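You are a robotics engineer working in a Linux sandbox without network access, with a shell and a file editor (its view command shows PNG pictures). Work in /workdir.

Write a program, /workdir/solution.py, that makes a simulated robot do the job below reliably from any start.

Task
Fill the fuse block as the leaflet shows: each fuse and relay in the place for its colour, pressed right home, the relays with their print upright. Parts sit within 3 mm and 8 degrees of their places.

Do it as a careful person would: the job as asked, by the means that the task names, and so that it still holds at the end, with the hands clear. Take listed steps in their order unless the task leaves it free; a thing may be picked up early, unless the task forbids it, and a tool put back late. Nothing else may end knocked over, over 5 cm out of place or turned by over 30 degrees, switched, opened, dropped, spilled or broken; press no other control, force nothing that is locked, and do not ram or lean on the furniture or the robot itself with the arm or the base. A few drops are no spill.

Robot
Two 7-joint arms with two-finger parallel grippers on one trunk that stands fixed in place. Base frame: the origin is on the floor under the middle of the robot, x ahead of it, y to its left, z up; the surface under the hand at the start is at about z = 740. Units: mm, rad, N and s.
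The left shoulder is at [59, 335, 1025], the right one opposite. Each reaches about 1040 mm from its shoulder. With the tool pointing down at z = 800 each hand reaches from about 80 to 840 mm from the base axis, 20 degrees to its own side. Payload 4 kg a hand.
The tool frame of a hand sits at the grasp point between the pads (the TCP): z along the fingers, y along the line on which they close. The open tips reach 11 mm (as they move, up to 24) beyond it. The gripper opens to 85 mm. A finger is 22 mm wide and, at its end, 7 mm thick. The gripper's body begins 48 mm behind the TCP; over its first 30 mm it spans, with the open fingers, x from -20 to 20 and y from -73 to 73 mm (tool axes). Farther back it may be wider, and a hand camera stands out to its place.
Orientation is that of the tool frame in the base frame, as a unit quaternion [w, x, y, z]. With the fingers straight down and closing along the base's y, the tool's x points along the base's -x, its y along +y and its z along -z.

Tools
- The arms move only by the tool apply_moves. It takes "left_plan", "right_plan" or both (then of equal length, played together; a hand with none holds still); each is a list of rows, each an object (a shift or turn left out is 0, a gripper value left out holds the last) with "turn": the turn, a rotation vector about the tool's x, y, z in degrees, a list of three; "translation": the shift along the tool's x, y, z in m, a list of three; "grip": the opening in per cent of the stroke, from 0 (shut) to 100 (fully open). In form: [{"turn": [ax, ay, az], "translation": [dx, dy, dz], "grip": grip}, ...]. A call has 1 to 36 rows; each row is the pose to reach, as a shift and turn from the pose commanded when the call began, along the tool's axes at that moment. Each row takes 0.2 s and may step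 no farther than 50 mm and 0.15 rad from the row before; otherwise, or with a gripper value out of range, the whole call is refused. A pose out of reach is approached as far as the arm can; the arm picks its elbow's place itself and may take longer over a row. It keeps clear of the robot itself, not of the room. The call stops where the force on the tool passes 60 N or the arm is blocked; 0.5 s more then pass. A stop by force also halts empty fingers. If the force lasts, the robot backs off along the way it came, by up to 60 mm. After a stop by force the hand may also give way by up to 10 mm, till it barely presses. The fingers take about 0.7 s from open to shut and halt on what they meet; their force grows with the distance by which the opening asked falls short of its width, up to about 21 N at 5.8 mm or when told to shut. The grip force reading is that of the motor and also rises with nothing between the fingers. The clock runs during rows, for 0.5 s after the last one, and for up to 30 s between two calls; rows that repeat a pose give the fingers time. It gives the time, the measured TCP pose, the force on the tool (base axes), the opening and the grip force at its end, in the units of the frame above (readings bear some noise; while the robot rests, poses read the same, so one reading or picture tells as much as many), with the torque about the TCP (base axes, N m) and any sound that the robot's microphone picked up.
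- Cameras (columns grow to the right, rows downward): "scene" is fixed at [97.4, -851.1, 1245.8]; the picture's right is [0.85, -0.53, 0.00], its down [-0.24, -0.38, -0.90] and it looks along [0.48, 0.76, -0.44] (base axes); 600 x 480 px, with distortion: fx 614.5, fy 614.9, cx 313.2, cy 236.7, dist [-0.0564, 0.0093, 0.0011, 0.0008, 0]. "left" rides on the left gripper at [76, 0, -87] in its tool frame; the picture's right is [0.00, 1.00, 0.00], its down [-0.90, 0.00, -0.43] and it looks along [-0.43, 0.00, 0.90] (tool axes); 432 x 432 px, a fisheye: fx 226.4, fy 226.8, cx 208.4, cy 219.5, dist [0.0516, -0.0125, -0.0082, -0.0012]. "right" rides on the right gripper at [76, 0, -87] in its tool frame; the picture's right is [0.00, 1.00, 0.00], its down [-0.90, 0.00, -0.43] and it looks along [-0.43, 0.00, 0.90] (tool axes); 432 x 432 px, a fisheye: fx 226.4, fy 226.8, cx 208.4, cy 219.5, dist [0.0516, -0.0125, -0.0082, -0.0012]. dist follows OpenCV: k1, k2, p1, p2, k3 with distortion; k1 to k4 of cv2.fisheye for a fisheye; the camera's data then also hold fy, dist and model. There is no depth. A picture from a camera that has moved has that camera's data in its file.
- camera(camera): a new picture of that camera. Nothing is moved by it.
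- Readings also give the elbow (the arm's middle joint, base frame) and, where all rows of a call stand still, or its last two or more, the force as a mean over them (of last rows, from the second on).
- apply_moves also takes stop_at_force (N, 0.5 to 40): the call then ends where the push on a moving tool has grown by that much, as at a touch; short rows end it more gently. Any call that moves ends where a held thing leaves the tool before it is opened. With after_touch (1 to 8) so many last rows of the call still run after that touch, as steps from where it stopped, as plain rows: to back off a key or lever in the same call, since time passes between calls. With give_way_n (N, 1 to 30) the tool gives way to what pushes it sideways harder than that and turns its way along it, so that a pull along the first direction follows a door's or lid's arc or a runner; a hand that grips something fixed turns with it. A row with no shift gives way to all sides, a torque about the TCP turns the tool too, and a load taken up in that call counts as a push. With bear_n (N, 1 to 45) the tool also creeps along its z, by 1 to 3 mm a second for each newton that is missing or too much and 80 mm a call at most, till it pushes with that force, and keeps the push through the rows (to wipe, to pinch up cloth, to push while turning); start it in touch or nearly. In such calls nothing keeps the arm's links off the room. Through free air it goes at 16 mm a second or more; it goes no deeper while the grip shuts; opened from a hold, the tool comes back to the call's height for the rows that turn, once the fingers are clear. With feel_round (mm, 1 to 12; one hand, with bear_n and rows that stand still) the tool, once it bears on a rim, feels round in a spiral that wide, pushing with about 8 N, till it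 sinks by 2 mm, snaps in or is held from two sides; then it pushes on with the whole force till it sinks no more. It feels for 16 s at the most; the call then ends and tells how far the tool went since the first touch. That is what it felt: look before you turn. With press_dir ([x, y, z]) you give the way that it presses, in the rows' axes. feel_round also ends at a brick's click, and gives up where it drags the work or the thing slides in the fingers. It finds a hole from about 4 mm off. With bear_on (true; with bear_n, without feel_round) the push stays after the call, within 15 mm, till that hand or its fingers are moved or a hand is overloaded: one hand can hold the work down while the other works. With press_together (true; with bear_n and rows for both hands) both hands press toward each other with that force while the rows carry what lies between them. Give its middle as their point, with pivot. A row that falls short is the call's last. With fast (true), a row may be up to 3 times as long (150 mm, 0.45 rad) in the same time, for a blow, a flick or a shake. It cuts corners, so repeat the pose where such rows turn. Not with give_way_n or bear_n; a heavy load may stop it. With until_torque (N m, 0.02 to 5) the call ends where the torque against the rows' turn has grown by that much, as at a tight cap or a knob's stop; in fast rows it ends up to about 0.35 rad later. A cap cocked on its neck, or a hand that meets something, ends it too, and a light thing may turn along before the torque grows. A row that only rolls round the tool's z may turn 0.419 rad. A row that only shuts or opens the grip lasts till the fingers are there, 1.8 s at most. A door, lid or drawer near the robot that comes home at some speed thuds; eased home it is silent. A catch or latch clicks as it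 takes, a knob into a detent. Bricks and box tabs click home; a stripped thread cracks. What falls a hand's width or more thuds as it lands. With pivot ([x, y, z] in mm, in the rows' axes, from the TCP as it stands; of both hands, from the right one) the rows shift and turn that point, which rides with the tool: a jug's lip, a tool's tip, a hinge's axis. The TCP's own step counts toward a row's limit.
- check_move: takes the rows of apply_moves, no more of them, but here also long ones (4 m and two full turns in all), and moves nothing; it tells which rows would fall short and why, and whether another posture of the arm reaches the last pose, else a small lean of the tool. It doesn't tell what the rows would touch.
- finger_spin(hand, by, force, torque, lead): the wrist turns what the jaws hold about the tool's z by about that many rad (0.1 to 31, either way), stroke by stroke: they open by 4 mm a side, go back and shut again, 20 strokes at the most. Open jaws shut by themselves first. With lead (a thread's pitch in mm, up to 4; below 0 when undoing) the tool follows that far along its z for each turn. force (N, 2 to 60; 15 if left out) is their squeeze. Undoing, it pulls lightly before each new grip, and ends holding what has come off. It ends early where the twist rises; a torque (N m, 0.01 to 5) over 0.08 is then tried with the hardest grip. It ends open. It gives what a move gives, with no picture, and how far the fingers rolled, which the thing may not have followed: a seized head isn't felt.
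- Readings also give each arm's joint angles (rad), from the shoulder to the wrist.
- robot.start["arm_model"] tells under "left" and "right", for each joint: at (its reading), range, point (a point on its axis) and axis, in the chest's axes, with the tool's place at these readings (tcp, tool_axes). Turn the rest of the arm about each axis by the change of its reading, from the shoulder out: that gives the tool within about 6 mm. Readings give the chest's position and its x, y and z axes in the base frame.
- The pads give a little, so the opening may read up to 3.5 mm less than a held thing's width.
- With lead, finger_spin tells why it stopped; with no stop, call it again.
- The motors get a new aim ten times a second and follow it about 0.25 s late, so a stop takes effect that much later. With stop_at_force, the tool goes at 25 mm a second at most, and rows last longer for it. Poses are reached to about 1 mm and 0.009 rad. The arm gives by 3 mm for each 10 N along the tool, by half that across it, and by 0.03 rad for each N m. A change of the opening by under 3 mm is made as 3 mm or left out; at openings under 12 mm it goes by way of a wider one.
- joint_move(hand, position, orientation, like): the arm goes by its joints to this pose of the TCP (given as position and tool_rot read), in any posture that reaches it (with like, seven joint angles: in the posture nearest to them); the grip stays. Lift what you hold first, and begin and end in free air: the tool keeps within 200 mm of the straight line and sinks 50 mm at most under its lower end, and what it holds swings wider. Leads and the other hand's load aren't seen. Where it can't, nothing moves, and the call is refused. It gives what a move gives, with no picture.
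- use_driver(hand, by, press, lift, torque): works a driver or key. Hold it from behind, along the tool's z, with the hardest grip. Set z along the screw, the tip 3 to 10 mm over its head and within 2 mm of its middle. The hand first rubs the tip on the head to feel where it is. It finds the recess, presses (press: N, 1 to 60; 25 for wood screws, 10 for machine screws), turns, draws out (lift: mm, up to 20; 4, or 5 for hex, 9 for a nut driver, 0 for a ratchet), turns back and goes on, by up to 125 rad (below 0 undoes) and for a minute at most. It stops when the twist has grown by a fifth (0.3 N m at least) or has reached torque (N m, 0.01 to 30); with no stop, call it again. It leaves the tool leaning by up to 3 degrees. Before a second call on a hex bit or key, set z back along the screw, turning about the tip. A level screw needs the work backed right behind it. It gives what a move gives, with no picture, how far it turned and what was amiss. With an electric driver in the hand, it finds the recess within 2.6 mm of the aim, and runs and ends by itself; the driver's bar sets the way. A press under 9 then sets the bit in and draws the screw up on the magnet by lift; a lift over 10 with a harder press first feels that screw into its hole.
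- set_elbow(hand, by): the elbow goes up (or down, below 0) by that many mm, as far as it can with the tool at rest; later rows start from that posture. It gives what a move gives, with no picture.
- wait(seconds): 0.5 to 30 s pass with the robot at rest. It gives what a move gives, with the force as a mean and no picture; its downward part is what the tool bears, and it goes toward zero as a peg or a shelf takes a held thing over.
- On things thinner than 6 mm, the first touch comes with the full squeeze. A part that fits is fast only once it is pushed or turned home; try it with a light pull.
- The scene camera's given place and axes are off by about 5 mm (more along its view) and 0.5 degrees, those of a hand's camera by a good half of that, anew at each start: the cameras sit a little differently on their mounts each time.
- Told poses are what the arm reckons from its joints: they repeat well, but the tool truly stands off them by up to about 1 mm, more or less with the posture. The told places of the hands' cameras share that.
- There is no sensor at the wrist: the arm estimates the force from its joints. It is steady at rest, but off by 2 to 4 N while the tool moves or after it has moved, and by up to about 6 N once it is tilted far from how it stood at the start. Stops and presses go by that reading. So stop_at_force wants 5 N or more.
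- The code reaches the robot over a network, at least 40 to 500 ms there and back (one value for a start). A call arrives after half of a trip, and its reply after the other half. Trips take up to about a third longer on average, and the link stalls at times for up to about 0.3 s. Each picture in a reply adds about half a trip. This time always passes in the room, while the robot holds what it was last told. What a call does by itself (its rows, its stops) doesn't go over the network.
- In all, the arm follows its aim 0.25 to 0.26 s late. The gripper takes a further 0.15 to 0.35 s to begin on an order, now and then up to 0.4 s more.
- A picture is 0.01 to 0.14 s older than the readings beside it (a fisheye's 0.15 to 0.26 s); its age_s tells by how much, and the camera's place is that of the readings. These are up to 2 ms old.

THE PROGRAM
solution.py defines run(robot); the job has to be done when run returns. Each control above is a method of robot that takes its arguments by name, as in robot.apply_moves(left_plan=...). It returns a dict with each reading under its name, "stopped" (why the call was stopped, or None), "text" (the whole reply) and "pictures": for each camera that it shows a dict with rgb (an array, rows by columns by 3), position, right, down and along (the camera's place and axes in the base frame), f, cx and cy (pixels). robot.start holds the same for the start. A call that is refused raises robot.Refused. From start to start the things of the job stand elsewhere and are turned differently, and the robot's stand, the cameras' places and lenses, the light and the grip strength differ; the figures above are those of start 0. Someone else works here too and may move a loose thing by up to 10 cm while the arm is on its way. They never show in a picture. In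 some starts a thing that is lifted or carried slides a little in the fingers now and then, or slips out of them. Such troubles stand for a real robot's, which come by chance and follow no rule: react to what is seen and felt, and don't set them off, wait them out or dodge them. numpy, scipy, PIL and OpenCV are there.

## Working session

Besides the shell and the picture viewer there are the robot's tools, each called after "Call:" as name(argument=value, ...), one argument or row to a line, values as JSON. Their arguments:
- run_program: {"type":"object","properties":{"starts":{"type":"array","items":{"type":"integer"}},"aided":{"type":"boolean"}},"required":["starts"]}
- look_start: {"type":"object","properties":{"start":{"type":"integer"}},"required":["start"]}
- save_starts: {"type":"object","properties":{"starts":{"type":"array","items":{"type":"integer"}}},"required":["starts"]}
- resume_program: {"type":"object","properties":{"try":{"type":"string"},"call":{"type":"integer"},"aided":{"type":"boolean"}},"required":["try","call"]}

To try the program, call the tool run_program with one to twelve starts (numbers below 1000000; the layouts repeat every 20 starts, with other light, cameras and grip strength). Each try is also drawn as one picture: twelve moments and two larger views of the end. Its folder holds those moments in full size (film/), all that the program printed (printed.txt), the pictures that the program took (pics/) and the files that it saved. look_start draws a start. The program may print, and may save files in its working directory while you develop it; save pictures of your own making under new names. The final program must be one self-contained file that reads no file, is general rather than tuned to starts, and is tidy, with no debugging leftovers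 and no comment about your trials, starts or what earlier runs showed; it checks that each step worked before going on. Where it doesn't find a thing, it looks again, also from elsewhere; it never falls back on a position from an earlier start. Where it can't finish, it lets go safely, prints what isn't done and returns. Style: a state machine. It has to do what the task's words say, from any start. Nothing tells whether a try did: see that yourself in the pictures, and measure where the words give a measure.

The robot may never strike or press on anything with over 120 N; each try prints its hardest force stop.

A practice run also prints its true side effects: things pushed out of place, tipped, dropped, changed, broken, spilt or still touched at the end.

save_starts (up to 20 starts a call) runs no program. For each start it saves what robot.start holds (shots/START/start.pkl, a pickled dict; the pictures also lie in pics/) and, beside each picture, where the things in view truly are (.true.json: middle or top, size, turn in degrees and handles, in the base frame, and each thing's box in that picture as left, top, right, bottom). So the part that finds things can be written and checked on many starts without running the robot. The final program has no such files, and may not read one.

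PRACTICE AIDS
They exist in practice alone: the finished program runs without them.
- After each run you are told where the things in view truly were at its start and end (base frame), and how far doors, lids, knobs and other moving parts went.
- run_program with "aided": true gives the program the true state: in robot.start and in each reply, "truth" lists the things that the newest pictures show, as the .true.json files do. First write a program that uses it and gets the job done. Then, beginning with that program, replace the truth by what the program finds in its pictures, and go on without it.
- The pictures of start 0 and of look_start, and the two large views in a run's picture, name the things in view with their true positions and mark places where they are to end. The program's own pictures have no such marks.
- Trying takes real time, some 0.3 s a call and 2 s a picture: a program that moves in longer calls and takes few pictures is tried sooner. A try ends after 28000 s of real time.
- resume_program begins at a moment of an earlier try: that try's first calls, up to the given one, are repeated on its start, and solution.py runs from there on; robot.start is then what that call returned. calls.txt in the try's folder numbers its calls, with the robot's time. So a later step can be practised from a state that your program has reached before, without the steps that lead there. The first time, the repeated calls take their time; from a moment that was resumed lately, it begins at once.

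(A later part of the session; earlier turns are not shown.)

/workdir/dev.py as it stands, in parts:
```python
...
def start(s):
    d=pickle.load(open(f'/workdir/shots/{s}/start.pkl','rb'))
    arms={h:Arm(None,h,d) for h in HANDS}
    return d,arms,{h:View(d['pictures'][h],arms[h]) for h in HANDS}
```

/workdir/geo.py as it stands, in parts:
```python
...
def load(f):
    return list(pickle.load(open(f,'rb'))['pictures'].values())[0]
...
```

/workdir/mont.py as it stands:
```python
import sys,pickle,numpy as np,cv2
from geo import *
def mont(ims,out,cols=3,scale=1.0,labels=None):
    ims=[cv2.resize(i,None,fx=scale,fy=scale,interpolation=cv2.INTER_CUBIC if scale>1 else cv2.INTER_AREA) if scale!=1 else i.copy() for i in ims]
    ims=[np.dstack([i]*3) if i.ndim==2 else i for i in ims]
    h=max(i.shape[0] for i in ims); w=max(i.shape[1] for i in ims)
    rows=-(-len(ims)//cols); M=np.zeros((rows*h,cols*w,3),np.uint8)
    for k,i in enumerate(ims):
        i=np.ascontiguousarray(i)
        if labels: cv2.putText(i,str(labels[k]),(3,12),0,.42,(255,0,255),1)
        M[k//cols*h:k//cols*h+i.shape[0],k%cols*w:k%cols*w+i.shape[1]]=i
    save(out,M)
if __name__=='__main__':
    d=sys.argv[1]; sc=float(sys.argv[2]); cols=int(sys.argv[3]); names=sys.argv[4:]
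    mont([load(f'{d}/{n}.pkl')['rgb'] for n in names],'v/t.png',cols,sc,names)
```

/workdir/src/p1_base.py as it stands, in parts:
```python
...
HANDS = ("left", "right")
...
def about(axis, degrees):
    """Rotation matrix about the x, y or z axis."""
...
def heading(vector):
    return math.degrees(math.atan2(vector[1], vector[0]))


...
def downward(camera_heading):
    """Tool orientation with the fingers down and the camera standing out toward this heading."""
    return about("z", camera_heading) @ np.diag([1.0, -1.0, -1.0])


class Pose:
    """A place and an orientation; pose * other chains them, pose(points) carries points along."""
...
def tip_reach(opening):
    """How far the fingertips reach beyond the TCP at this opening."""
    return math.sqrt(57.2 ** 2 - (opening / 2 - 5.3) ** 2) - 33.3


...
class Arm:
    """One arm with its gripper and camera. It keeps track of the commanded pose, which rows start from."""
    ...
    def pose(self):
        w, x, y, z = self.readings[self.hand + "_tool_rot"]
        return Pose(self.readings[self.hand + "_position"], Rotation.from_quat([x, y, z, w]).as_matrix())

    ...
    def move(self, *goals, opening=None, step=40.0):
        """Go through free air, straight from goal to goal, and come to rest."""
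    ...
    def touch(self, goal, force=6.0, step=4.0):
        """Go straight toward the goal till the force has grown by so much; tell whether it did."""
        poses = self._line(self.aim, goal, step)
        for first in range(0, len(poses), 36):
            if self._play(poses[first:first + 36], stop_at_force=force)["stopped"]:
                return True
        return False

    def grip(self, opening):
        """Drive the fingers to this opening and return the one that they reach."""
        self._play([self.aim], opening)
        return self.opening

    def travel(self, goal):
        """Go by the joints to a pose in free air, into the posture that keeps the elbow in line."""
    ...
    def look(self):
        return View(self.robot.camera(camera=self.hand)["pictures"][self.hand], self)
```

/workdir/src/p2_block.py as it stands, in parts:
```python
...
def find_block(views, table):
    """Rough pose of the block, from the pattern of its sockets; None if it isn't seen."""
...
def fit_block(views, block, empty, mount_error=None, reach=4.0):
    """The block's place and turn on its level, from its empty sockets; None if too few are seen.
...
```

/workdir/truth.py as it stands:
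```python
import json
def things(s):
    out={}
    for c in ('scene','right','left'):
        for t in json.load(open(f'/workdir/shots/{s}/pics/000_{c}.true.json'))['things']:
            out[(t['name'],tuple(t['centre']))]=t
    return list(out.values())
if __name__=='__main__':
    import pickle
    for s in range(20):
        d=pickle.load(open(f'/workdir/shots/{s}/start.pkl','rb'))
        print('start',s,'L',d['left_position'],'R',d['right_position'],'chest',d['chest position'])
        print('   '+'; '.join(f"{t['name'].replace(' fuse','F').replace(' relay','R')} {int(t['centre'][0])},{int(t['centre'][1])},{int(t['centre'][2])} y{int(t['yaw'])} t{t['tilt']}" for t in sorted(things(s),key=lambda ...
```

View /workdir/v/t.png

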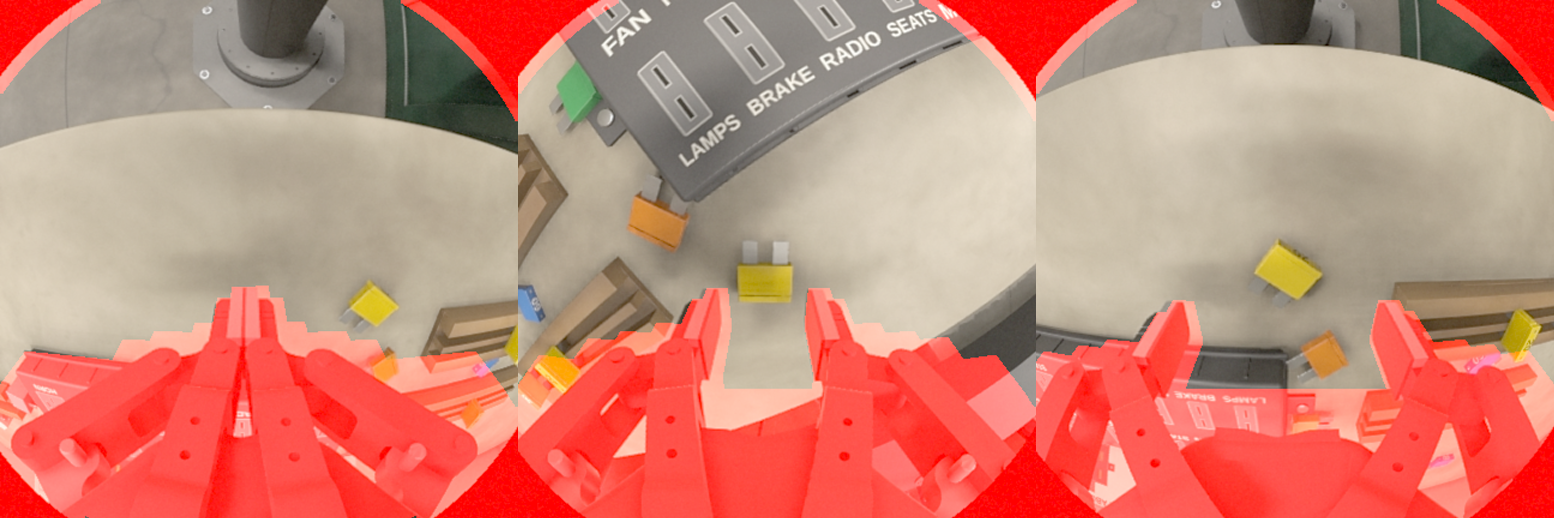

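View /workdir/start0/pics/000_scene.png

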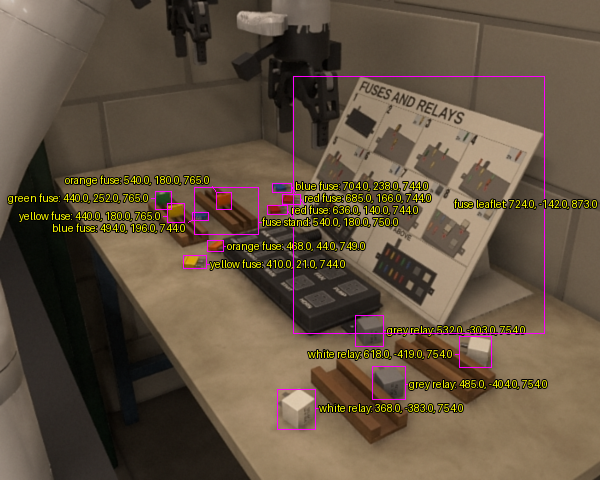

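```bash
cd /workdir; python3 truth.py | cut -c1-900; cat lib0.py e4.py e5.py
```

```text
start 0 L [503.7, 203.3, 1051.4] R [522.6, -147.0, 993.8] chest [0.2, 0.0, 1024.7]
   blueF 704,238,744 y-7 t87; blueF 494,196,744 y58 t87; greenF 440,252,765 y90 t0; greenF 550,46,747 y12 t87; orangeF 540,180,765 y90 t0; orangeF 468,44,749 y117 t104; redF 636,140,744 y-15 t87; redF 685,166,744 y-41 t87; yellowF 440,180,765 y90 t0; yellowF 410,21,744 y-35 t87; fuse leaflet 724,-142,873 y-91 t0; greyR 485,-404,754 y78 t90; greyR 532,-303,754 y77 t90; whiteR 368,-383,754 y104 t90; whiteR 618,-419,754 y-148 t90; fuse stand 540,180,750 y-90 t0
start 1 L [442.1, 373.6, 1091.8] R [375.8, -16.9, 1005.1] chest [0.1, -0.2, 1024.8]
   blueF 637,371,744 y68 t87; blueF 354,372,744 y-79 t87; greenF 522,500,744 y142 t87; greenF 382,194,744 y176 t87; orangeF 540,280,765 y90 t0; orangeF 375,300,744 y0 t87; redF 501,180,744 y111 t87; redF 489,380,744 y13 t87; yellowF 454,406,744 y150 t87; yellowF 380,248,744 y61 t87; greyR 462,-316,754 y20 t90; greyR 522,-217,754 y-39 t90; whiteR 352,-193,754 y-63 t90; whiteR 614,-304,754 y-38 t90; fuse stand 440,280,750 y-90 t0; relay stand 416,-251,750 y-61 t0
start 2 L [489.8, 390.9, 1082.3] R [376.4, 0.5, 1085.0] chest [-0.2, -0.0, 1024.6]
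   blueF 550,313,765 y90 t0; blueF 340,435,744 y163 t87; greenF 575,461,744 y-12 t87; greenF 550,205,765 y90 t0; orangeF 550,241,765 y90 t0; orangeF 384,210,744 y-86 t87; redF 550,169,765 y90 t0; redF 634,329,744 y163 t87; yellowF 331,346,744 y114 t87; yellowF 351,162,744 y15 t87; greyR 397,-317,768 y-18 t0; greyR 483,-191,754 y-136 t90; whiteR 421,-185,754 y139 t90; whiteR 608,-316,754 y-86 t90; fuse stand 440,280,750 y-90 t0; fuse stand 550,241,750 y-90 t0
start 3 L [450.6, 435.6, 1078.8] R [375.8, -13.0, 1072.9] chest [-0.2, 0.0, 1024.8]
   blueF 566,364,744 y56 t87; blueF 370,318,744 y-45 t87; greenF 432,384,744 y-12 t87; greenF 566,210,765 y95 t0; orangeF 499,259,744 y79 t87; orangeF 344,89,744 y-93 t87; redF 617,203,744 y-59 t87; redF 508,410,744 y-136 t87; yellowF 359,226,744 y86 t87; yellowF 412,32,744 y131 t87; greyR 368,-419,754 y34 t90; greyR 510,-254,754 y66 t90; whiteR 364,-263,754 y-126 t90; whiteR 580,-468,754 y146 t90; fuse stand 440,230,750 y-90 t0; fuse stand 563,246,750 y-85 t0
start 4 L [531.8, 319.1, 1026.5] R [435.0, -149.3, 1095.2] chest [-0.0, 0.0, 1024.9]
   blueF 611,326,744 y5 t87; blueF 448,183,744 y82 t87; greenF 403,252,744 y124 t87; greenF 543,140,744 y-102 t87; orangeF 590,180,765 y90 t0; orangeF 404,74,744 y-101 t87; redF 551,50,747 y140 t87; redF 543,183,744 y-171 t87; yellowF 404,145,744 y-58 t87; yellowF 440,-58,744 y-16 t87; greyR 444,-429,754 y-88 t90; greyR 729,-413,754 y-167 t90; whiteR 445,-302,754 y146 t90; whiteR 550,-497,754 y173 t90; fuse stand 490,180,750 y-90 t0; fuse stand 590,180,750 y-90 t0
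start 5 L [448.4, 307.8, 1068.2] R [454.9, -68.2, 1060.1] chest [-0.1, 0.0, 1024.8]
   blueF 436,353,744 y-154 t87; blueF 376,138,744 y72 t87; greenF 293,347,744 y-115 t87; greenF 590,231,744 y-159 t87; orangeF 602,296,744 y174 t87; orangeF 434,230,744 y-178 t87; redF 535,166,744 y146 t87; redF 646,348,744 y106 t87; yellowF 308,203,744 y96 t87; yellowF 408,170,744 y-15 t87; greyR 450,-421,754 y135 t90; greyR 505,-218,754 y87 t90; whiteR 315,-267,768 y87 t0; whiteR 577,-302,754 y-73 t90; fuse stand 490,280,750 y-90 t0; fuse stand 390,280,750 y-90 t0
start 6 L [488.3, 453.3, 1061.5] R [376.2, -5.2, 1006.2] chest [-0.3, -0.0, 1024.9]
   blueF 659,310,744 y-136 t87; blueF 436,296,744 y-86 t87; greenF 347,356,744 y-93 t87; greenF 548,226,744 y-135 t87; orangeF 490,280,765 y90 t0; orangeF 340,91,744 y166 t87; redF 477,153,748 y90 t96; redF 592,300,744 y-84 t87; yellowF 390,280,765 y90 t0; yellowF 311,227,744 y104 t87; fuse leaflet 680,-20,873 y-89 t0; greyR 300,-204,768 y57 t0; greyR 575,-274,754 y21 t90; whiteR 440,-183,754 y13 t90; whiteR 584,-329,754 y-111 t90; relay stand 317,-177,750 y-123 t0
start 7 L [517.4, 546.4, 1015.5] R [375.0, -22.0, 1055.1] chest [0.0, -0.1, 1024.9]
   blueF 695,353,744 y176 t87; blueF 490,366,765 y90 t0; greenF 489,435,746 y95 t94; greenF 641,245,744 y169 t87; orangeF 537,373,744 y128 t87; orangeF 471,113,744 y-44 t87; redF 535,309,744 y178 t87; redF 590,366,765 y90 t0; yellowF 410,319,744 y-114 t87; yellowF 422,259,744 y-82 t87; greyR 436,-297,754 y34 t90; greyR 576,-168,754 y-17 t90; whiteR 437,-127,754 y38 t90; whiteR 569,-262,754 y62 t90; fuse stand 490,330,750 y-90 t0; fuse stand 590,330,750 y-90 t0
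start 8 L [503.0, 367.8, 1047.2] R [373.4, -42.3, 1095.4] chest [-0.0, 0.0, 1024.8]
   blueF 596,323,744 y165 t87; blueF 471,346,744 y126 t87; greenF 400,330,744 y-72 t87; greenF 590,144,765 y90 t0; orangeF 681,242,744 y-116 t87; orangeF 447,150,744 y-95 t87; redF 545,165,744 y-9 t87; redF 533,321,744 y160 t87; yellowF 400,244,744 y1 t87; yellowF 462,-3,744 y31 t87; greyR 422,-411,754 y100 t90; greyR 654,-374,754 y-57 t90; whiteR 520,-295,754 y-11 t90; whiteR 660,-467,768 y121 t0; fuse stand 490,180,750 y-90 t0; fuse stand 590,180,750 y-90 t0
start 9 L [503.7, 458.1, 1052.9] R [456.7, -52.4, 989.2] chest [-0.1, -0.0, 1024.6]
   blueF 633,520,744 y-177 t87; blueF 444,376,744 y-74 t87; greenF 458,305,744 y-117 t87; greenF 629,284,765 y96 t0; orangeF 625,320,765 y96 t0; orangeF 541,301,765 y92 t0; redF 701,327,744 y-74 t87; redF 631,449,744 y90 t87; yellowF 447,262,744 y81 t87; yellowF 448,104,744 y49 t87; greyR 579,-347,754 y65 t90; greyR 653,-145,757 y15 t90; whiteR 436,-99,754 y-150 t90; whiteR 670,-264,768 y-33 t0; fuse stand 540,337,750 y-88 t0; relay stand 500,-133,750 y-71 t0
start 10 L [477.2, 259.8, 1089.9] R [529.8, -119.3, 1020.6] chest [0.0, 0.1, 1024.8]
   blueF 747,243,744 y-178 t87; blueF 432,293,765 y101 t0; greenF 518,324,744 y83 t87; greenF 692,176,744 y153 t87; orangeF 534,165,744 y75 t87; orangeF 438,104,744 y91 t87; redF 662,120,744 y43 t87; redF 590,266,765 y90 t0; yellowF 439,257,765 y101 t0; yellowF 437,13,744 y-40 t87; fuse leaflet 784,-70,873 y-90 t0; greyR 428,-445,754 y-39 t90; greyR 580,-319,754 y-167 t90; whiteR 449,-245,768 y81 t0; whiteR 644,-397,754 y-169 t90; relay stand 444,-277,750 y-99 t0
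start 11 L [480.0, 403.4, 1069.4] R [374.6, -28.0, 1026.5] chest [0.0, 0.1, 1024.8]
   blueF 709,241,744 y148 t87; blueF 431,419,744 y65 t87; greenF 551,468,744 y56 t87; greenF 540,244,765 y90 t0; orangeF 540,280,765 y90 t0; orangeF 380,168,744 y-43 t87; redF 498,254,744 y-72 t87; redF 618,427,744 y100 t87; yellowF 365,314,744 y51 t87; yellowF 361,101,744 y-28 t87; greyR 341,-301,754 y83 t90; greyR 590,-212,754 y-105 t90; whiteR 475,-191,754 y88 t90; whiteR 575,-378,754 y-152 t90; fuse stand 440,280,750 y-90 t0; fuse stand 540,280,750 y-90 t0
start 12 L [527.0, 317.7, 1019.0] R [437.8, -140.7, 1059.8] chest [0.1, -0.2, 1024.8]
   blueF 723,305,744 y123 t87; blueF 540,230,744 y-29 t87; greenF 438,222,744 y-28 t87; greenF 708,105,744 y4 t87; orangeF 728,208,744 y-70 t87; orangeF 489,102,765 y-98 t0; redF 656,22,744 y101 t87; redF 651,167,744 y110 t87; yellowF 399,139,744 y56 t87; yellowF 445,-18,744 y-140 t87; greyR 399,-440,754 y-77 t90; greyR 638,-343,768 y89 t0; whiteR 480,-243,754 y-54 t90; whiteR 554,-537,754 y-78 t90; fuse stand 490,180,750 y-90 t0; fuse stand 590,180,750 y-90 t0
start 13 L [365.2, 532.5, 1031.2] R [373.3, 45.2, 999.6] chest [-0.1, 0.1, 1024.9]
   blueF 739,424,744 y-58 t87; blueF 392,398,744 y-113 t87; greenF 443,460,744 y-40 t87; greenF 649,366,744 y114 t87; orangeF 590,380,765 y90 t0; orangeF 431,379,744 y-149 t87; redF 548,293,744 y-82 t87; redF 526,506,744 y9 t87; yellowF 419,330,744 y-45 t87; yellowF 457,239,744 y-161 t87; greyR 420,-272,754 y-171 t90; greyR 534,-91,754 y19 t90; whiteR 443,-152,754 y-96 t90; whiteR 545,-194,754 y90 t90; fuse stand 490,380,750 y-90 t0; relay stand 485,-196,750 y-90 t0
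start 14 L [447.2, 509.2, 1076.6] R [376.5, 4.1, 1013.0] chest [-0.1, 0.2, 1024.9]
   blueF 540,454,744 y-104 t87; blueF 286,423,744 y-114 t87; greenF 390,452,765 y90 t0; greenF 490,261,747 y87 t90; orangeF 490,380,765 y90 t0; orangeF 335,193,744 y-138 t87; redF 307,118,744 y-68 t87; redF 537,355,744 y-101 t87; yellowF 322,359,744 y73 t87; yellowF 300,307,744 y56 t87; greyR 343,-232,754 y-124 t90; greyR 533,-105,758 y66 t105; whiteR 306,-159,754 y10 t90; whiteR 459,-306,754 y-50 t90; relay stand 399,-177,750 y-94 t0; relay stand 504,-176,750 y-105 t0
start 15 L [460.3, 425.3, 1095.0] R [375.0, -27.9, 1001.0] chest [-0.1, -0.0, 1025.0]
   blueF 632,341,744 y17 t87; blueF 312,387,744 y-102 t87; greenF 434,390,744 y-115 t87; greenF 551,255,744 y-81 t87; orangeF 446,302,744 y2 t87; orangeF 385,209,744 y-74 t87; redF 453,214,744 y177 t87; redF 623,282,744 y-92 t87; yellowF 282,309,744 y-103 t87; yellowF 320,144,744 y10 t87; fuse leaflet 667,2,873 y-94 t0; greyR 442,-361,754 y-95 t90; greyR 585,-272,754 y-31 t90; whiteR 410,-183,754 y21 t90; whiteR 488,-378,754 y-128 t90; relay stand 344,-231,750 y-117 t0
start 16 L [427.1, 336.6, 1095.9] R [455.8, -61.8, 998.1] chest [0.1, 0.1, 1024.7]
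   blueF 595,372,744 y179 t87; blueF 426,321,744 y-5 t87; greenF 481,391,744 y13 t87; greenF 609,193,765 y88 t0; orangeF 610,229,765 y88 t0; orangeF 484,154,765 y67 t0; redF 455,81,744 y141 t87; redF 546,278,744 y12 t87; yellowF 372,260,744 y172 t87; yellowF 400,111,744 y-8 t87; fuse leaflet 772,-83,873 y-93 t0; greyR 501,-479,754 y44 t90; greyR 648,-340,754 y-160 t90; whiteR 435,-338,754 y-133 t90; whiteR 571,-385,768 y82 t0; fuse stand 483,224,750 y-89 t0
start 17 L [426.9, 336.5, 1071.2] R [448.7, -101.4, 1059.9] chest [0.1, -0.1, 1024.9]
   blueF 547,338,744 y-15 t87; blueF 488,308,744 y9 t87; greenF 471,405,744 y-29 t87; greenF 597,223,765 y85 t0; orangeF 600,259,765 y85 t0; orangeF 429,95,744 y108 t87; redF 545,103,747 y45 t80; redF 604,294,765 y85 t0; yellowF 339,236,744 y-156 t87; yellowF 357,112,744 y177 t87; fuse leaflet 724,-68,873 y-88 t0; greyR 412,-474,754 y121 t90; greyR 551,-317,754 y-139 t90; whiteR 476,-367,754 y-32 t90; whiteR 589,-392,754 y81 t90; fuse stand 440,230,750 y-90 t0
start 18 L [534.3, 327.9, 1013.0] R [437.4, -143.5, 1060.2] chest [-0.1, -0.2, 1024.7]
   blueF 491,218,744 y-78 t87; blueF 358,295,744 y-161 t87; greenF 349,240,744 y158 t87; greenF 539,181,765 y-83 t0; orangeF 499,177,744 y-79 t87; orangeF 353,99,744 y83 t87; redF 381,-74,744 y-177 t87; redF 626,235,744 y101 t87; yellowF 384,177,744 y41 t87; yellowF 370,-2,744 y-72 t87; greyR 383,-470,754 y-88 t90; greyR 557,-322,754 y103 t90; whiteR 344,-318,754 y144 t90; whiteR 456,-498,754 y106 t90; fuse stand 540,180,750 y-90 t0; fuse stand 440,180,750 y-90 t0
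start 19 L [421.3, 464.3, 1078.1] R [373.5, 45.3, 1053.9] chest [0.1, 0.4, 1024.9]
   blueF 540,452,765 y90 t0; blueF 374,370,744 y58 t87; greenF 421,498,744 y66 t87; greenF 619,250,744 y-105 t87; orangeF 691,346,744 y127 t87; orangeF 423,232,744 y154 t87; redF 522,267,744 y-22 t87; redF 540,416,765 y90 t0; yellowF 490,342,744 y69 t87; yellowF 328,179,744 y11 t87; greyR 356,-196,754 y-99 t90; greyR 559,-158,768 y55 t0; whiteR 366,-96,754 y91 t90; whiteR 523,-211,768 y55 t0; fuse stand 440,380,750 y-90 t0; fuse stand 540,380,750 y-90 t0
import math, time, pickle
import numpy as np, cv2
from scipy.spatial.transform import Rotation as Rot
np.set_printoptions(precision=2, suppress=True, linewidth=200)
def quat2R(q): return Rot.from_quat([q[1],q[2],q[3],q[0]]).as_matrix()
def R2quat(R):
    q=Rot.from_matrix(R).as_quat(); return [float(q[3]),float(q[0]),float(q[1]),float(q[2])]
def Rz(d): return Rot.from_euler('z',d,degrees=True).as_matrix()
def Ry(d): return Rot.from_euler('y',d,degrees=True).as_matrix()
def Rx(d): return Rot.from_euler('x',d,degrees=True).as_matrix()
DOWN=np.diag([-1.,1,-1])
class Bot:
    def __init__(s,robot):
        s.r=robot; s.last=robot.start; s.n=0
        s.cmd={h:s.pose(h) for h in ('left','right')}
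    def pose(s,h): return np.array(s.last[h+'_position']),quat2R(s.last[h+'_tool_rot'])
    def rows(s,h,way,grip=None,step=40,ang=0.13,hold=0):
        p0,R0=s.cmd[h]; rows=[]; p,R=p0,R0
        for (q,Q) in way:
            q=np.array(q,float)
            rv=Rot.from_matrix(R.T@Q).as_rotvec()
            n=max(1,math.ceil(np.linalg.norm(q-p)/step),math.ceil(np.linalg.norm(rv)/ang))
            for i in range(1,n+1):
                rows.append((p+(q-p)*i/n,R@Rot.from_rotvec(rv*i/n).as_matrix()))
            p,R=q,Q
        return rows+[rows[-1]]*hold
    def play(s,h,rows,grip=None,**kw):
        while rows:
            p0,R0=s.cmd[h]
            plan=[]
            for p,R in rows[:36]:
                r={'translation':(R0.T@(p-p0)/1000).tolist(),'turn':Rot.from_matrix(R0.T@R).as_rotvec(degrees=True).tolist()}
                if grip is not None: r['grip']=grip
                plan.append(r)
            t=time.time()
            s.last=s.r.apply_moves(**{h+'_plan':plan},**kw)
            L=s.last
            extra={k:v for k,v in L.items() if k not in ('text','truth','pictures','time','stopped') and not k.startswith(('left','right','chest','stopped'))}
            print('mv',h[0],len(plan),'t',L['time'],'p',s.pose(h)[0],'err',s.pose(h)[0]-rows[:36][-1][0],Rot.from_matrix(s.pose(h)[1].T@rows[:36][-1][1]).as_rotvec(degrees=True),'F',L[h+'_contact_force'],'T',L[h+'_ft_torque'],'op',L[h+'_opening'],(L['stopped'] or '')[:90],'q',np.array(L[h+'_joint angles']),extra or '')
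            s.cmd[h]=s.pose(h) if (L['stopped'] or 'bear_n' in kw) else rows[:36][-1]
            rows=rows[36:]
            if s.last['stopped']: break
        return s.last
    def go(s,h,*way,grip=None,step=40,hold=0,**kw):
        return s.play(h,s.rows(h,way,step=step,hold=hold),grip,**kw)
    def spin(s,h,deg,grip=None):
        p,R=s.cmd[h]; n=math.ceil(abs(deg)/22)
        return s.play(h,[(p,R@Rz(-deg*i/n)) for i in range(1,n+1)],grip)
    def snap(s,c,name):
        t=time.time()
        r=s.r.camera(camera=c); 
        pickle.dump(r,open(name+'.pkl','wb'))
        return r
def cam_to_tool(cam,look,up_hint):
    """tool pose for a camera at cam looking along look, picture's down toward up_hint"""
    al=np.array(look,float); al/=np.linalg.norm(al)
    dn=np.array(up_hint,float); dn-=al*(dn@al); dn/=np.linalg.norm(dn)
    ri=np.cross(dn,al)
    C=np.array([[0,1,0],[-0.9035,0,-0.4286],[-0.4286,0,0.9035]]).T
    R=np.array([ri,dn,al]).T@C.T
    R=Rot.from_matrix(R).as_matrix()
    return np.array(cam)-R@np.array([76,0,-87.]),R

def tr(r,name):
    return [(t['name'],t['centre'],t['yaw'],t['tilt']) for t in r.get('truth',[]) if name in t['name']]
def run(robot):
    b=Bot(robot); A,B='left','right'
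    b.go(B,([420,-250,950],DOWN),grip=25)
    u=np.array([math.cos(math.radians(-35)),math.sin(math.radians(-35)),0])
    c=np.array([410,21,0])-6.2*u
    R=Rz(-35+180)@DOWN
    print(R[:,0],u)
    print(robot.check_move(left_plan=[{'turn':[0,0,-145]}])['text'])
    print(robot.check_move(left_plan=[{'turn':[0,0,100]},{'turn':[0,0,215]}])['text'])
    b.go(A,(c+[0,0,880],DOWN),grip=48)
    r=robot.joint_move(hand=A,position=list(c+[0,0,880]),orientation=R2quat(R)); b.last=r; print(r['left_joint angles'],r['time'],b.pose(A)); b.cmd[A]=(c+[0,0,880],R)
    b.go(A,(c+[0,0,790],R),hold=1)
    for i in range(4):
        p,Q=b.pose(A); e=c+[0,0,790]-p
        b.go(A,(b.cmd[A][0]+e,R),hold=1); print('  miss',b.pose(A)[0]-c-[0,0,790])
    b.snap(A,'p0')
    b.go(A,(c+[0,0,755],R),step=3,stop_at_force=6)
    p=b.pose(A)[0]
    b.go(A,(p+[0,0,2],R))
    b.go(A,b.cmd[A],grip=0); b.snap(A,'p1')
    b.go(A,(c+[0,0,860],R)); r=b.snap(A,'p2'); print(tr(r,'yellow'))
    s=math.sqrt(.5)
    RA=np.array([[0,s,-s],[1,0,0],[0,-s,-s]]).T
    RB=np.array([[-1,0,0],[0,s,s],[0,s,-s]]).T
    H=np.array([400,-80,860.])   # body centre
    pA=H-RA[:,2]*19.7
    r=robot.joint_move(hand=A,position=list(pA),orientation=R2quat(RA)); b.last=r; print(r['left_joint angles'],r['time'],b.pose(A)); b.cmd[A]=(pA,RA)
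    pB=H-RB[:,2]*(23.7-4)
    b.go(B,(pB-RB[:,2]*60,RB),hold=1); b.snap(A,'h0a'); b.snap(B,'h0b'); b.snap('scene','h0s')
    b.go(B,(pB-RB[:,2]*22,RB),hold=1); b.snap(B,'h1b')
    b.go(B,(pB,RB),step=5,hold=1,stop_at_force=6); b.snap(A,'h2a'); b.snap(B,'h2b')
    b.go(B,b.cmd[B],grip=0); print(b.last['left_contact_force'])
    b.go(A,b.cmd[A],grip=48)
    b.go(A,(pA-RA[:,2]*30,RA),hold=1); b.snap(A,'h3a'); r=b.snap(B,'h3b'); print(tr(r,'yellow'))
    b.go(A,(pA-RA[:,2]*80+[0,50,0],RA),([400,200,950],RA))
    b.go(B,([501,-64,850],DOWN),([501,-64,818],DOWN),hold=1); r=b.snap(B,'i0'); print(tr(r,'yellow'))
    b.go(B,b.cmd[B],hold=3,bear_n=25,feel_round=4)
    r=b.snap(B,'i1'); print(tr(r,'yellow'))
    b.go(B,b.cmd[B],grip=20)
    b.go(B,([501,-64,870],DOWN),hold=1); r=b.snap(B,'i2'); print(tr(r,'yellow'))
def run(robot):
    b=Bot(robot); A,B='right','left'
    b.go(B,([420,250,950],DOWN),grip=47)
    a=104
    u=np.array([math.cos(math.radians(a)),math.sin(math.radians(a)),0])
    c=np.array([368,-383,0])-6*u
    b.go(A,(c+[0,0,880],DOWN),grip=48)
    b.spin(A,a-180); R=b.cmd[A][1]
    b.go(A,(c+[0,0,800],R),hold=1)
    b.snap(A,'p0')
    b.go(A,(c+[0,0,766],R),step=4,stop_at_force=6)
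    b.go(A,b.cmd[A],grip=0); b.snap(A,'p1')
    b.go(A,(c+[0,0,875],R)); r=b.snap(A,'p2'); print(tr(r,'white'))
    H=np.array([400,-80,860.])   # body centre
    b.go(A,(H+[0,0,11],R))
    b.spin(A,-270-(a-180)); RA=b.cmd[A][1]; print(RA)
    RB=np.array([[-1,0,0],[0,0,-1],[0,-1,0]]).T
    pB=H-RB[:,2]*(23.2-3)
    b.go(B,(pB-RB[:,2]*100,RB),hold=1); b.snap(B,'h0b')
    b.go(B,(pB-RB[:,2]*25,RB),hold=1); b.snap(B,'h1b'); b.snap('scene','h0s')
    b.go(B,(pB,RB),step=5,hold=1,stop_at_force=6); b.snap(A,'h2a'); b.snap(B,'h2b')
    b.go(B,b.cmd[B],grip=0); print(b.last['right_contact_force'])
    b.go(A,b.cmd[A],grip=48)
    b.go(A,(H+[0,0,50],RA),hold=1); b.snap(A,'h3a'); r=b.snap(B,'h3b'); print(tr(r,'white'))
    b.go(A,(H+[0,-30,80],RA),([400,-400,950],RA))
    b.go(B,([400,-80,900],RB),([420,-120,900],DOWN),([500,-176,850],DOWN),([500,-176,822],DOWN),hold=1); r=b.snap(B,'i0'); print(tr(r,'white'))
    b.go(B,b.cmd[B],hold=3,bear_n=15,feel_round=4)
    r=b.snap(B,'i1'); print(tr(r,'white'))
```

```bash
cd /workdir; cat e1.py; python3 mont.py runs/004_start0 0.9 4 a1 a2 a3 a4 a5 a6 a7 a8 a9 a10 a11 a12
```

```text
def run(robot):
    b=Bot(robot)
    r=b.go('right',([520,-147,950],DOWN))
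    print(r['text'])
    print(r.keys())
    r=b.snap('right','a1'); print(r.keys()); print(r['text'])
    # leaflet, camera looking forward-down
    p,R=cam_to_tool([560,-240,930],[0.8,0,-0.9],[1,0,0]); print(p)
    r=b.go('right',([520,-240,950],DOWN))
    b.snap('right','a2')
    r=b.go('right',([520,-240,830],DOWN))
    b.snap('right','a3')
    r=b.go('right',([520,-60,830],DOWN))
    b.snap('right','a4')
    r=b.go('right',([500,-200,900],DOWN),([560,-240,860],Ry(-25)@DOWN))
    b.snap('right','a5')
    r=b.go('right',([570,-240,960],Ry(-40)@DOWN))
    b.snap('right','a6')
    r=b.go('right',([570,-60,960],Ry(-40)@DOWN))
    b.snap('right','a7')
    r=b.go('right',([500,-200,950],DOWN),([400,-383,800],DOWN))
    b.snap('right','a8')
    r=b.go('right',([400,-383,900],DOWN),([368,-360,790],Rx(60)@Rz(-90)@DOWN@np.eye(3)) if False else ([485,-404,800],DOWN))
    b.snap('right','a9')
    r=b.go('left',([450,100,850],DOWN))
    b.snap('left','a10')
    r=b.go('left',([410,21,790],DOWN))
    b.snap('left','a11')
    r=b.go('left',([410,21,850],DOWN),([460,200,810],DOWN))
    b.snap('left','a12')
```

View /workdir/v/t.png

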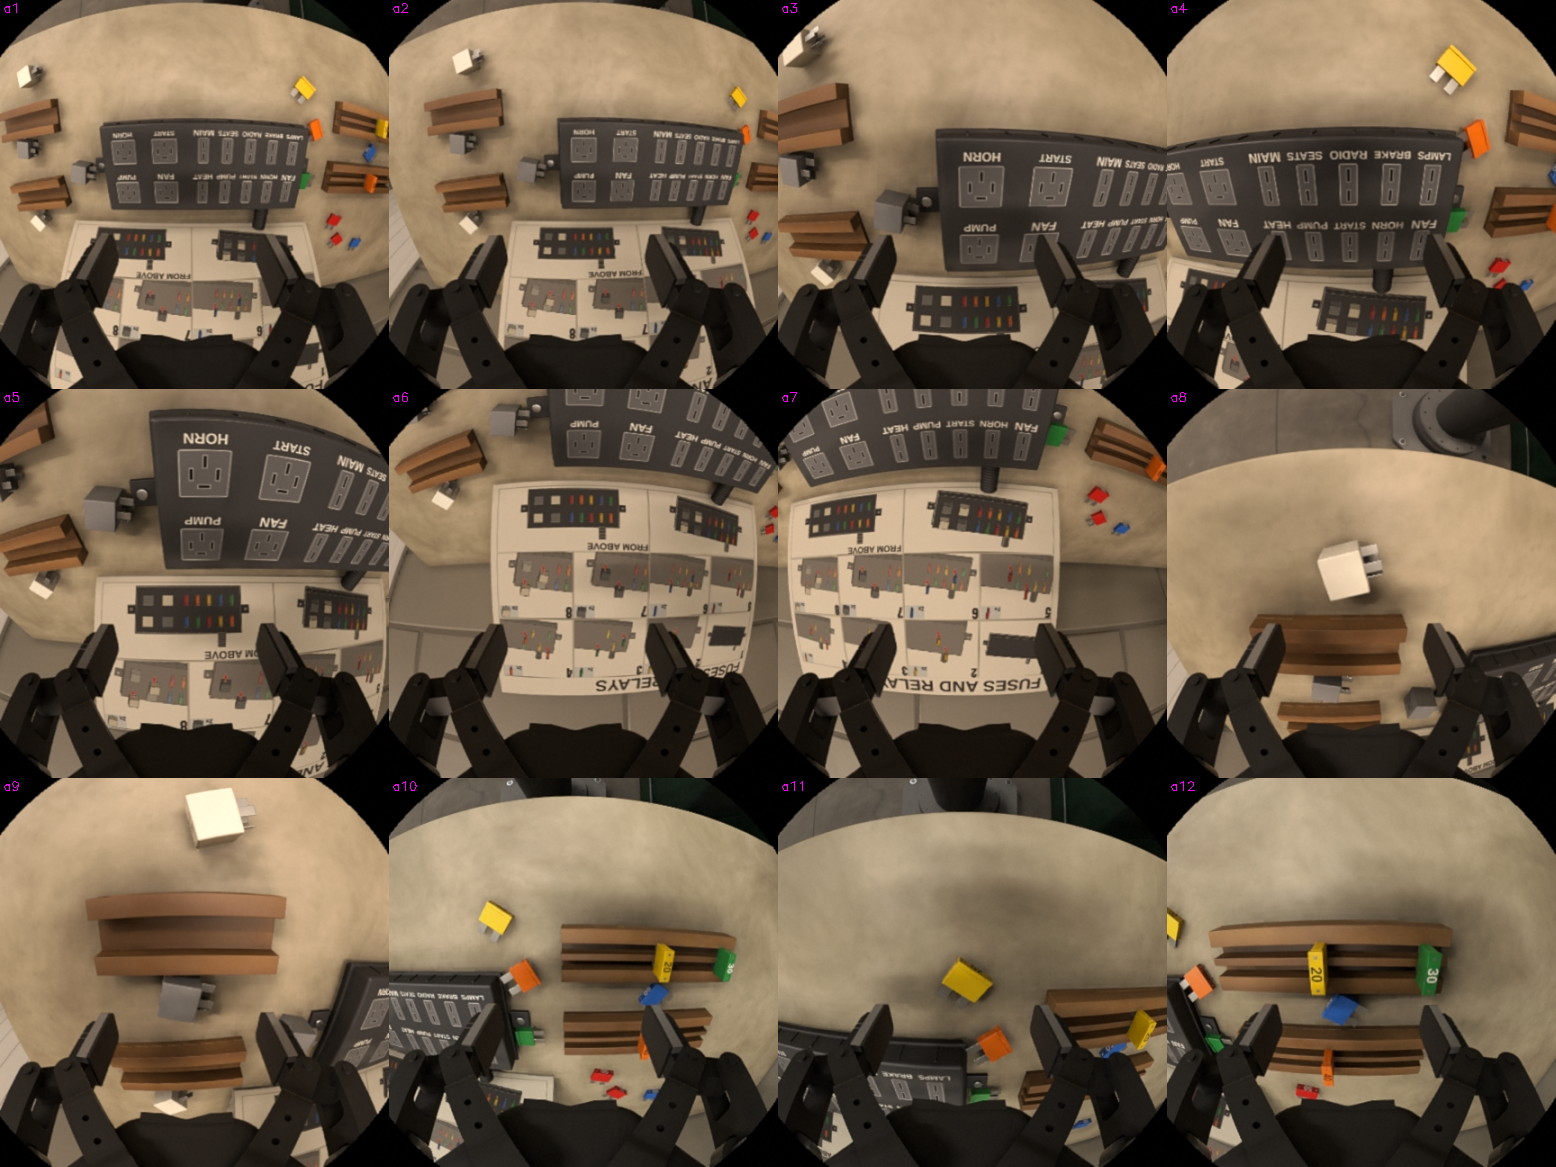

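```bash
cd /workdir; ls runs/007_start0 runs/007_start0/pics runs/007_start0/film; cat runs/007_start0/calls.txt | cut -c1-150 | head -50; cat runs/007_start0/pics/*left.json | head -c 1200; df -h /workdir /tmp; python3 -c "
import pickle;d=pickle.load(open('shots/0/start.pkl','rb'));print(d['arm_model']['left']['range'])"; cat runs/007_start0/printed.txt | cut -c1-330
```

```text
runs/007_start0:
calls.txt
film
film.png
h0a.pkl
h0b.pkl
h0s.pkl
h1b.pkl
h2a.pkl
h2b.pkl
h3a.pkl
h3b.pkl
i0.pkl
i1.pkl
i2.pkl
p0.pkl
p1.pkl
p2.pkl
pics
printed.txt
solution.py

runs/007_start0/film:
00_0s.png
01_9s.png
02_15s.png
03_15s.png
04_20s.png
05_28s.png
06_31s.png
07_36s.png
08_43s.png
09_43s.png
10_49s.png
11_52s.png

runs/007_start0/pics:
000_left.json
000_left.png
000_right.json
000_right.png
000_scene.json
000_scene.png
013_left.json
013_left.png
018_left.json
018_left.png
020_left.json
020_left.png
024_left.json
024_left.png
025_right.json
025_right.png
026_scene.json
026_scene.png
028_right.json
028_right.png
030_left.json
030_left.png
031_right.json
031_right.png
036_left.json
036_left.png
037_right.json
037_right.png
041_right.json
041_right.png
044_right.json
044_right.png
047_right.json
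047_right.png
1 1.4 s apply_moves
2 1.5 s check_move
3 1.6 s check_move
4 3.7 s apply_moves
5 9.4 s joint_move
6 10.8 s apply_moves
7 11.8 s apply_moves
8 12.8 s apply_moves
9 13.8 s apply_moves
10 15.0 s apply_moves
11 15.1 s camera
12 18.0 s apply_moves
13 18.8 s apply_moves
14 20.2 s apply_moves
15 20.3 s camera
16 21.5 s apply_moves
17 21.6 s camera
18 28.1 s joint_move
19 30.3 s apply_moves
20 30.4 s camera
21 30.5 s camera
22 30.6 s camera
23 31.6 s apply_moves
24 31.7 s camera
25 33.6 s apply_moves
26 33.7 s camera
27 33.8 s camera
28 35.2 s apply_moves
29 36.4 s apply_moves
30 37.4 s apply_moves
31 37.5 s camera
32 37.6 s camera
33 40.2 s apply_moves
34 42.6 s apply_moves
35 42.6 s camera
36 48.9 s apply_moves
37 49.0 s camera
38 50.3 s apply_moves
39 51.5 s apply_moves
40 51.5 s camera
{"position": [426.6, 203.6, 1139.2], "right": [0.0016, 1.0, 0.0016], "down": [0.9036, -0.0021, 0.4283], "along": [0.4283, 0.0008, -0.9036], "f": 226.4, "cx": 208.4, "cy": 219.5, "fy": 226.8, "dist": [0.0516, -0.0125, -0.0082, -0.0012], "model": "fisheye", "age_s": 0.199}{"position": [466.5, -18.6, 877.4], "right": [-0.574, -0.8189, -0.0018], "down": [-0.7385, 0.5168, 0.433], "along": [-0.3536, 0.2499, -0.9014], "f": 226.4, "cx": 208.4, "cy": 219.5, "fy": 226.8, "dist": [0.0516, -0.0125, -0.0082, -0.0012], "model": "fisheye", "age_s": 0.171}{"position": [466.7, -19.0, 852.1], "right": [-0.5743, -0.8186, -0.0016], "down": [-0.7383, 0.5171, 0.4331], "along": [-0.3537, 0.2499, -0.9013], "f": 226.4, "cx": 208.4, "cy": 219.5, "fy": 226.8, "dist": [0.0516, -0.0125, -0.0082, -0.0012], "model": "fisheye", "age_s": 0.175}{"position": [466.8, -19.3, 948.0], "right": [-0.5742, -0.8187, -0.0017], "down": [-0.7386, 0.5172, 0.4324], "along": [-0.3531, 0.2496, -0.9017], "f": 226.4, "cx": 208.4, "cy":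 219.5, "fy": 226.8, "dist": [0.0516, -0.0125, -0.0082, -0.0012], "model": "fisheye", "age_s": 0.193}{"position": [399.7, 49.5, 882.2], "right": [1.0, -0.0046, 0.0013], "down": [-0.0028, -0.3345, 0.942Filesystem      Size  Used Avail Use% Mounted on
/dev/vda        252G  1.5G   80G   2% /
/dev/vda        252G  1.5G   80G   2% /
[[-3.05433, 3.05433], [-2.19911, 2.19911], [-3.05433, 3.05433], [0.03491, 2.53073], [-3.05433, 3.05433], [-2.04204, 2.04204], [-3.05433, 3.05433]]
mv r 4 t 1.4 p [ 419.5 -250.5  950.4] err [-0.5 -0.5  0.4] [-0.    0.11  0.11] F [0.1, -0.3, 0.3] T [0.02, 0.03, -0.02] op 20.7  
[ 0.82 -0.57  0.  ] [ 0.82 -0.57  0.  ]
every row is in reach
left hand would fall short: row 1, 2 (row 1: joint 6, 7 at its end (1 is at the shoulder); short by 2.0 mm and 0.593 rad; another posture of the arm reaches the last pose)
mv l 7 t 3.7 p [404.1  24.6 879.8] err [-0.82  0.04 -0.2 ] [ 0.11 -0.23 -0.11] F [-0.6, -0.1, -0.4] T [-0.03, 0.07, 0.0] op 40.8  
[1.223, 0.628, 0.777, 1.73, -0.51, 0.998, 0.351] 9.4 (array([404.5,  24.4, 880.2]), array([[ 0.82, -0.57,  0.  ],
       [-0.57, -0.82,  0.  ],
       [-0.  , -0.  , -1.  ]]))
mv l 4 t 10.8 p [404.8  24.9 790.1] err [-0.12  0.34  0.1 ] [-0.11  0.03  0.09] F [0.9, -1.0, 0.8] T [0.21, 0.19, 0.03] op 40.8  
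mv l 2 t 11.8 p [404.9  24.9 790.1] err [-0.14  0.69  0.2 ] [-0.11  0.03  0.09] F [0.9, -1.0, 0.8] T [0.21, 0.21, 0.03] op 40.8  
  miss [-0.02  0.34  0.1 ]
mv l 2 t 12.8 p [405.3  23.2 790.2] err [ 0.24 -0.67  0.4 ] [-0.11  0.03 -0.02] F [1.1, -1.1, 0.8] T [0.15, 0.26, 0.01] op 40.8  
  miss [ 0.38 -1.36  0.2 ]
mv l 2 t 13.8 p [404.8  25.1 789.8] err [ 0.11 -0.12  0.2 ] [-0.11  0.03  0.09] F [0.8, -1.3, 0.7] T [0.17, 0.26, 0.05] op 40.8  
  miss [-0.12  0.54 -0.2 ]
mv l 2 t 15.0 p [404.8  25.1 789.7] err [-0.01  0.42 -0.1 ] [-0.11  0.03  0.09] F [0.8, -1.3, 0.7] T [0.17, 0.23, 0.07] op 40.8  
  miss [-0.12  0.54 -0.3 ]
mv l 12 t 18.0 p [405.   25.  762.2] err [0.08 0.44 7.2 ] [-0.11  0.03 -0.02] F [-0.6, -0.1, 2.6] T [0.04, 0.04, 0.11] op 40.8 stopped in row 12 (left hand): the force on the tool changed by as much as was asked; the commanded pose now lies on the row's line, as far along as the tool got {'stopped in row 12 (left hand)': "the fo
mv l 1 t 18.8 p [404.7  24.5 764.3] err [-0.3 -0.5  0.1] [-0.11  0.03 -0.02] F [-0.7, -0.4, 1.1] T [0.04, -0.02, 0.07] op 40.8  
mv l 1 t 20.2 p [404.7  24.5 764.3] err [-0.3 -0.5  0.1] [-0.11  0.03 -0.02] F [-0.7, -0.3, 1.2] T [0.03, -0.03, 0.07] op 29.1  
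mv l 3 t 21.5 p [404.7  24.4 860.3] err [-0.22 -0.16  0.3 ] [-0.11  0.03 -0.02] F [0.8, 0.2, -0.2] T [-0.03, 0.29, 0.13] op 29.1  
[('yellow fuse', [440.0, 180.0, 765.0], 90.0, 0), ('yellow fuse', [410.0, 21.0, 840.0], -38.0, 87)]
[0.08, 0.691, -0.567, 2.046, -1.307, 0.347, -0.808] 28.1 (array([400.1, -65.9, 874. ]), array([[ 0.  ,  1.  , -0.  ],
       [ 0.71, -0.  , -0.71],
       [-0.71,  0.  , -0.71]]))
mv r 8 t 30.3 p [ 399.9 -137.1  917. ] err [-0.1  -0.74  0.64] [-0.23  0.04 -0.11] F [2.1, -0.1, 1.3] T [-0.21, -0.12, 0.31] op 20.7  
mv r 2 t 31.6 p [ 399.5 -109.4  889.4] err [-0.5   0.09 -0.09] [-0.23  0.04 -0.11] F [1.1, 0.9, 0.0] T [-0.25, -0.21, 0.2] op 20.7  
mv r 6 t 33.6 p [399.3 -93.9 874.1] err [-0.7   0.03  0.17] [-0.23  0.04 -0.11] F [2.4, 1.2, -0.1] T [-0.16, -0.14, 0.42] op 20.7  
mv r 1 t 35.2 p [399.3 -94.  874.2] err [-0.7  -0.07  0.27] [-0.23  0.04 -0.11] F [2.4, 1.4, 0.0] T [-0.2, -0.12, 0.43] op 8.7  
[-0.9, -1.9, -0.1]
mv l 1 t 36.4 p [400.1 -65.9 874.2] err [0.1  0.17 0.27] [ 0.01  0.15 -0.18] F [-0.9, -2.1, -0.2] T [0.26, -0.05, 0.2] op 40.8  
mv l 2 t 37.4 p [400.  -44.8 894.8] err [ 0.    0.06 -0.34] [ 0.01  0.15 -0.18] F [-1.1, -1.3, 0.0] T [0.15, -0.01, 0.12] op 40.5  
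[('yellow fuse', [440.0, 180.0, 765.0], 90.0, 0), ('yellow fuse', [401.0, -77.0, 855.0], 90.0, 42)]
mv l 8 t 40.2 p [399.8 200.4 950.3] err [-0.2  0.4  0.3] [ 0.09  0.08 -0.21] F [0.7, -2.3, 0.4] T [0.23, 0.12, 0.01] op 40.5  
mv r 9 t 42.6 p [500.5 -64.5 818.5] err [-0.5 -0.5  0.5] [-0.11 -0.11  0.23] F [-0.3, -0.4, 1.2] T [0.02, 0.07, -0.04] op 8.7  
[('yellow fuse', [440.0, 180.0, 765.0], 90.0, 0), ('yellow fuse', [501.0, -65.0, 793.0], 90.0, 2)]
mv r 4 t 48.9 p [499.  -63.7 803.2] err [ -2.    0.3 -14.8] [-0.46  0.57  0.23] F [-0.4, 1.4, 1.3] T [-0.3, -0.17, -0.03] op 8.7 stopped in row 4 (right hand): it sank and bears again, or is held from two sides; the commanded pose is now the measured one {'the right tool went since the first touch': [-1.7, 0.6, -13.4], 'heard': 
[('yellow fuse', [440.0, 180.0, 765.0], 90.0, 0), ('yellow fuse', [500.0, -64.0, 778.0], 90.0, 0)]
mv r 1 t 50.3 p [498.9 -63.6 803.1] err [-0.1  0.1 -0.1] [0. 0. 0.] F [-1.0, 1.8, 1.4] T [-0.28, -0.21, 0.01] op 17.7  
mv r 3 t 51.5 p [501.4 -64.2 869.9] err [ 0.4 -0.2 -0.1] [-0.23  0.23  0.23] F [-0.7, 1.3, 0.0] T [-0.2, 0.01, -0.07] op 17.7  
[('yellow fuse', [440.0, 180.0, 765.0], 90.0, 0), ('yellow fuse', [500.0, -64.0, 778.0], 90.0, 0)]
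```

```bash
cd /workdir; cat > rec.py <<'E'


# ---- development recorder
import pickle, time, traceback, copy
np.set_printoptions(precision=1, suppress=True, linewidth=200)
def _strip(r):
    r = dict(r)
    if 'pictures' in r:
        r['pictures'] = {c: {k: v for k, v in p.items() if k != 'rgb'} for c, p in r['pictures'].items()}
    return r
class Rec:
    def __init__(s, robot):
        s.r = robot; s.Refused = robot.Refused; s.start = robot.start; s.log = [('start', {}, _strip(robot.start))]; s.t = 0; s.n = 0
    def __getattr__(s, name):
        def call(**kw):
            t = time.time(); s.n += 1
            try:
                r = getattr(s.r, name)(**kw)
            except s.Refused as e:
                s.log.append((name, kw, {'refused': str(e)})); raise
            s.t += time.time() - t
            s.log.append((name, kw, _strip(r)))
            if VERBOSE and name != 'camera' and name != 'check_move':
                h = kw.get('hand') or ('left' if 'left_plan' in kw else 'right')
                print(f'   [{s.n}]', name[:5], h[0], len(kw.get(h + '_plan', [])), 't', r['time'], 'p', r[h + '_position'], 'F', r[h + '_contact_force'], 'op', r[h + '_opening'],
                      'q', [round(x, 2) for x in r[h + '_joint angles']], (r['stopped'] or '')[:110], r.get('heard', ''), r.get(f'the {h} tool went since the first touch', ''))
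            return r
        return call
VERBOSE = False
_run = run
def run(robot):
    global REC
    REC = rec = Rec(robot); t = time.time(); c = time.process_time()
    try:
        _run(rec)
    except Exception:
        traceback.print_exc(); print(traceback.format_exc())
    finally:
        pickle.dump(rec.log, open('log.pkl', 'wb'))
        print('calls', rec.n, 'real', round(time.time() - t), 'in calls', round(rec.t), 'cpu', round(time.process_time() - c), 'began', time.strftime('%H:%M:%S', time.gmtime(t)))
E
cat > x1.py <<'E'


def run(robot):
    global VERBOSE
    VERBOSE = True
    R = dict(robot.start)
    arms = {h: Arm(robot, h, R) for h in HANDS}
    r, l = arms['right'], arms['left']
    r.move(Pose([450, -60, 980], downward(180)))
    views = [r.look()]
    block = find_block(views, 740); print('block', block.pos, heading(block.rot[:, 0]))
    block = fit_block(views, block, range(14), reach=6); print('block', block.pos)
    def at(x, y, z, h): return block * Pose([x, y, z], downward(h))
    r.move(at(0, -83, 90, 180), opening=0)
    r.move(at(0, -83, 40, 180))
    print(r.touch(at(0, -83, 10, 180), step=3), r.pose.pos[2] - tip_reach(0))
    r.move(at(0, -83, 60, 180)); r.grip(85)
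    r.move(at(40, -60, 70, 180)); r.look()
    r.move(at(40, 40, 140, 180)); r.look()
    for y, z in ((-110, 100), (0, 190), (100, 190), (-100, 190)):
        r.move(block * Pose([35, y, z], about('y', -30) @ downward(180))); r.look()
    r.move(at(0, -50, 150, 180))
    r.travel(at(0, -100, 130, 90)); r.look()
    r.move(at(0, -30, 70, 90)); r.look()
    r.move(at(-40, 0, 130, 90))
    r.travel(at(-60, 20, 130, 0)); r.look()
    r.move(at(-60, -60, 70, 0)); r.look()
    for i, y in enumerate((-30, -170, -300, -430)):
        for x in (-200, -70, 60)[::(-1) ** i]:
            r.move(at(x, y, 100, 0)); r.look()
    r.move(at(-130, -380, 150, 0))
    l.move(at(40, 0, 200, 180), at(40, 0, 140, 180)); l.look()
    l.move(at(40, 70, 70, 180)); l.look()
    l.move(at(0, 70, 130, 180))
    l.travel(at(0, 130, 130, -90)); l.look()
    l.move(at(0, 30, 70, -90)); l.look()
    l.move(at(-40, 30, 130, -90))
    l.travel(at(-60, 0, 130, 0)); l.look()
    l.move(at(-60, 70, 70, 0)); l.look()
    for i, y in enumerate((100, 230, 360, 490)):
        for x in (-200, -70, 60)[::(-1) ** i]:
            l.move(at(x, y, 100, 0)); l.look()
    l.move(at(-130, 400, 150, 0))
E
cat src/p1_base.py src/p2_block.py x1.py rec.py > solution.py
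```

```text
(no output)
```

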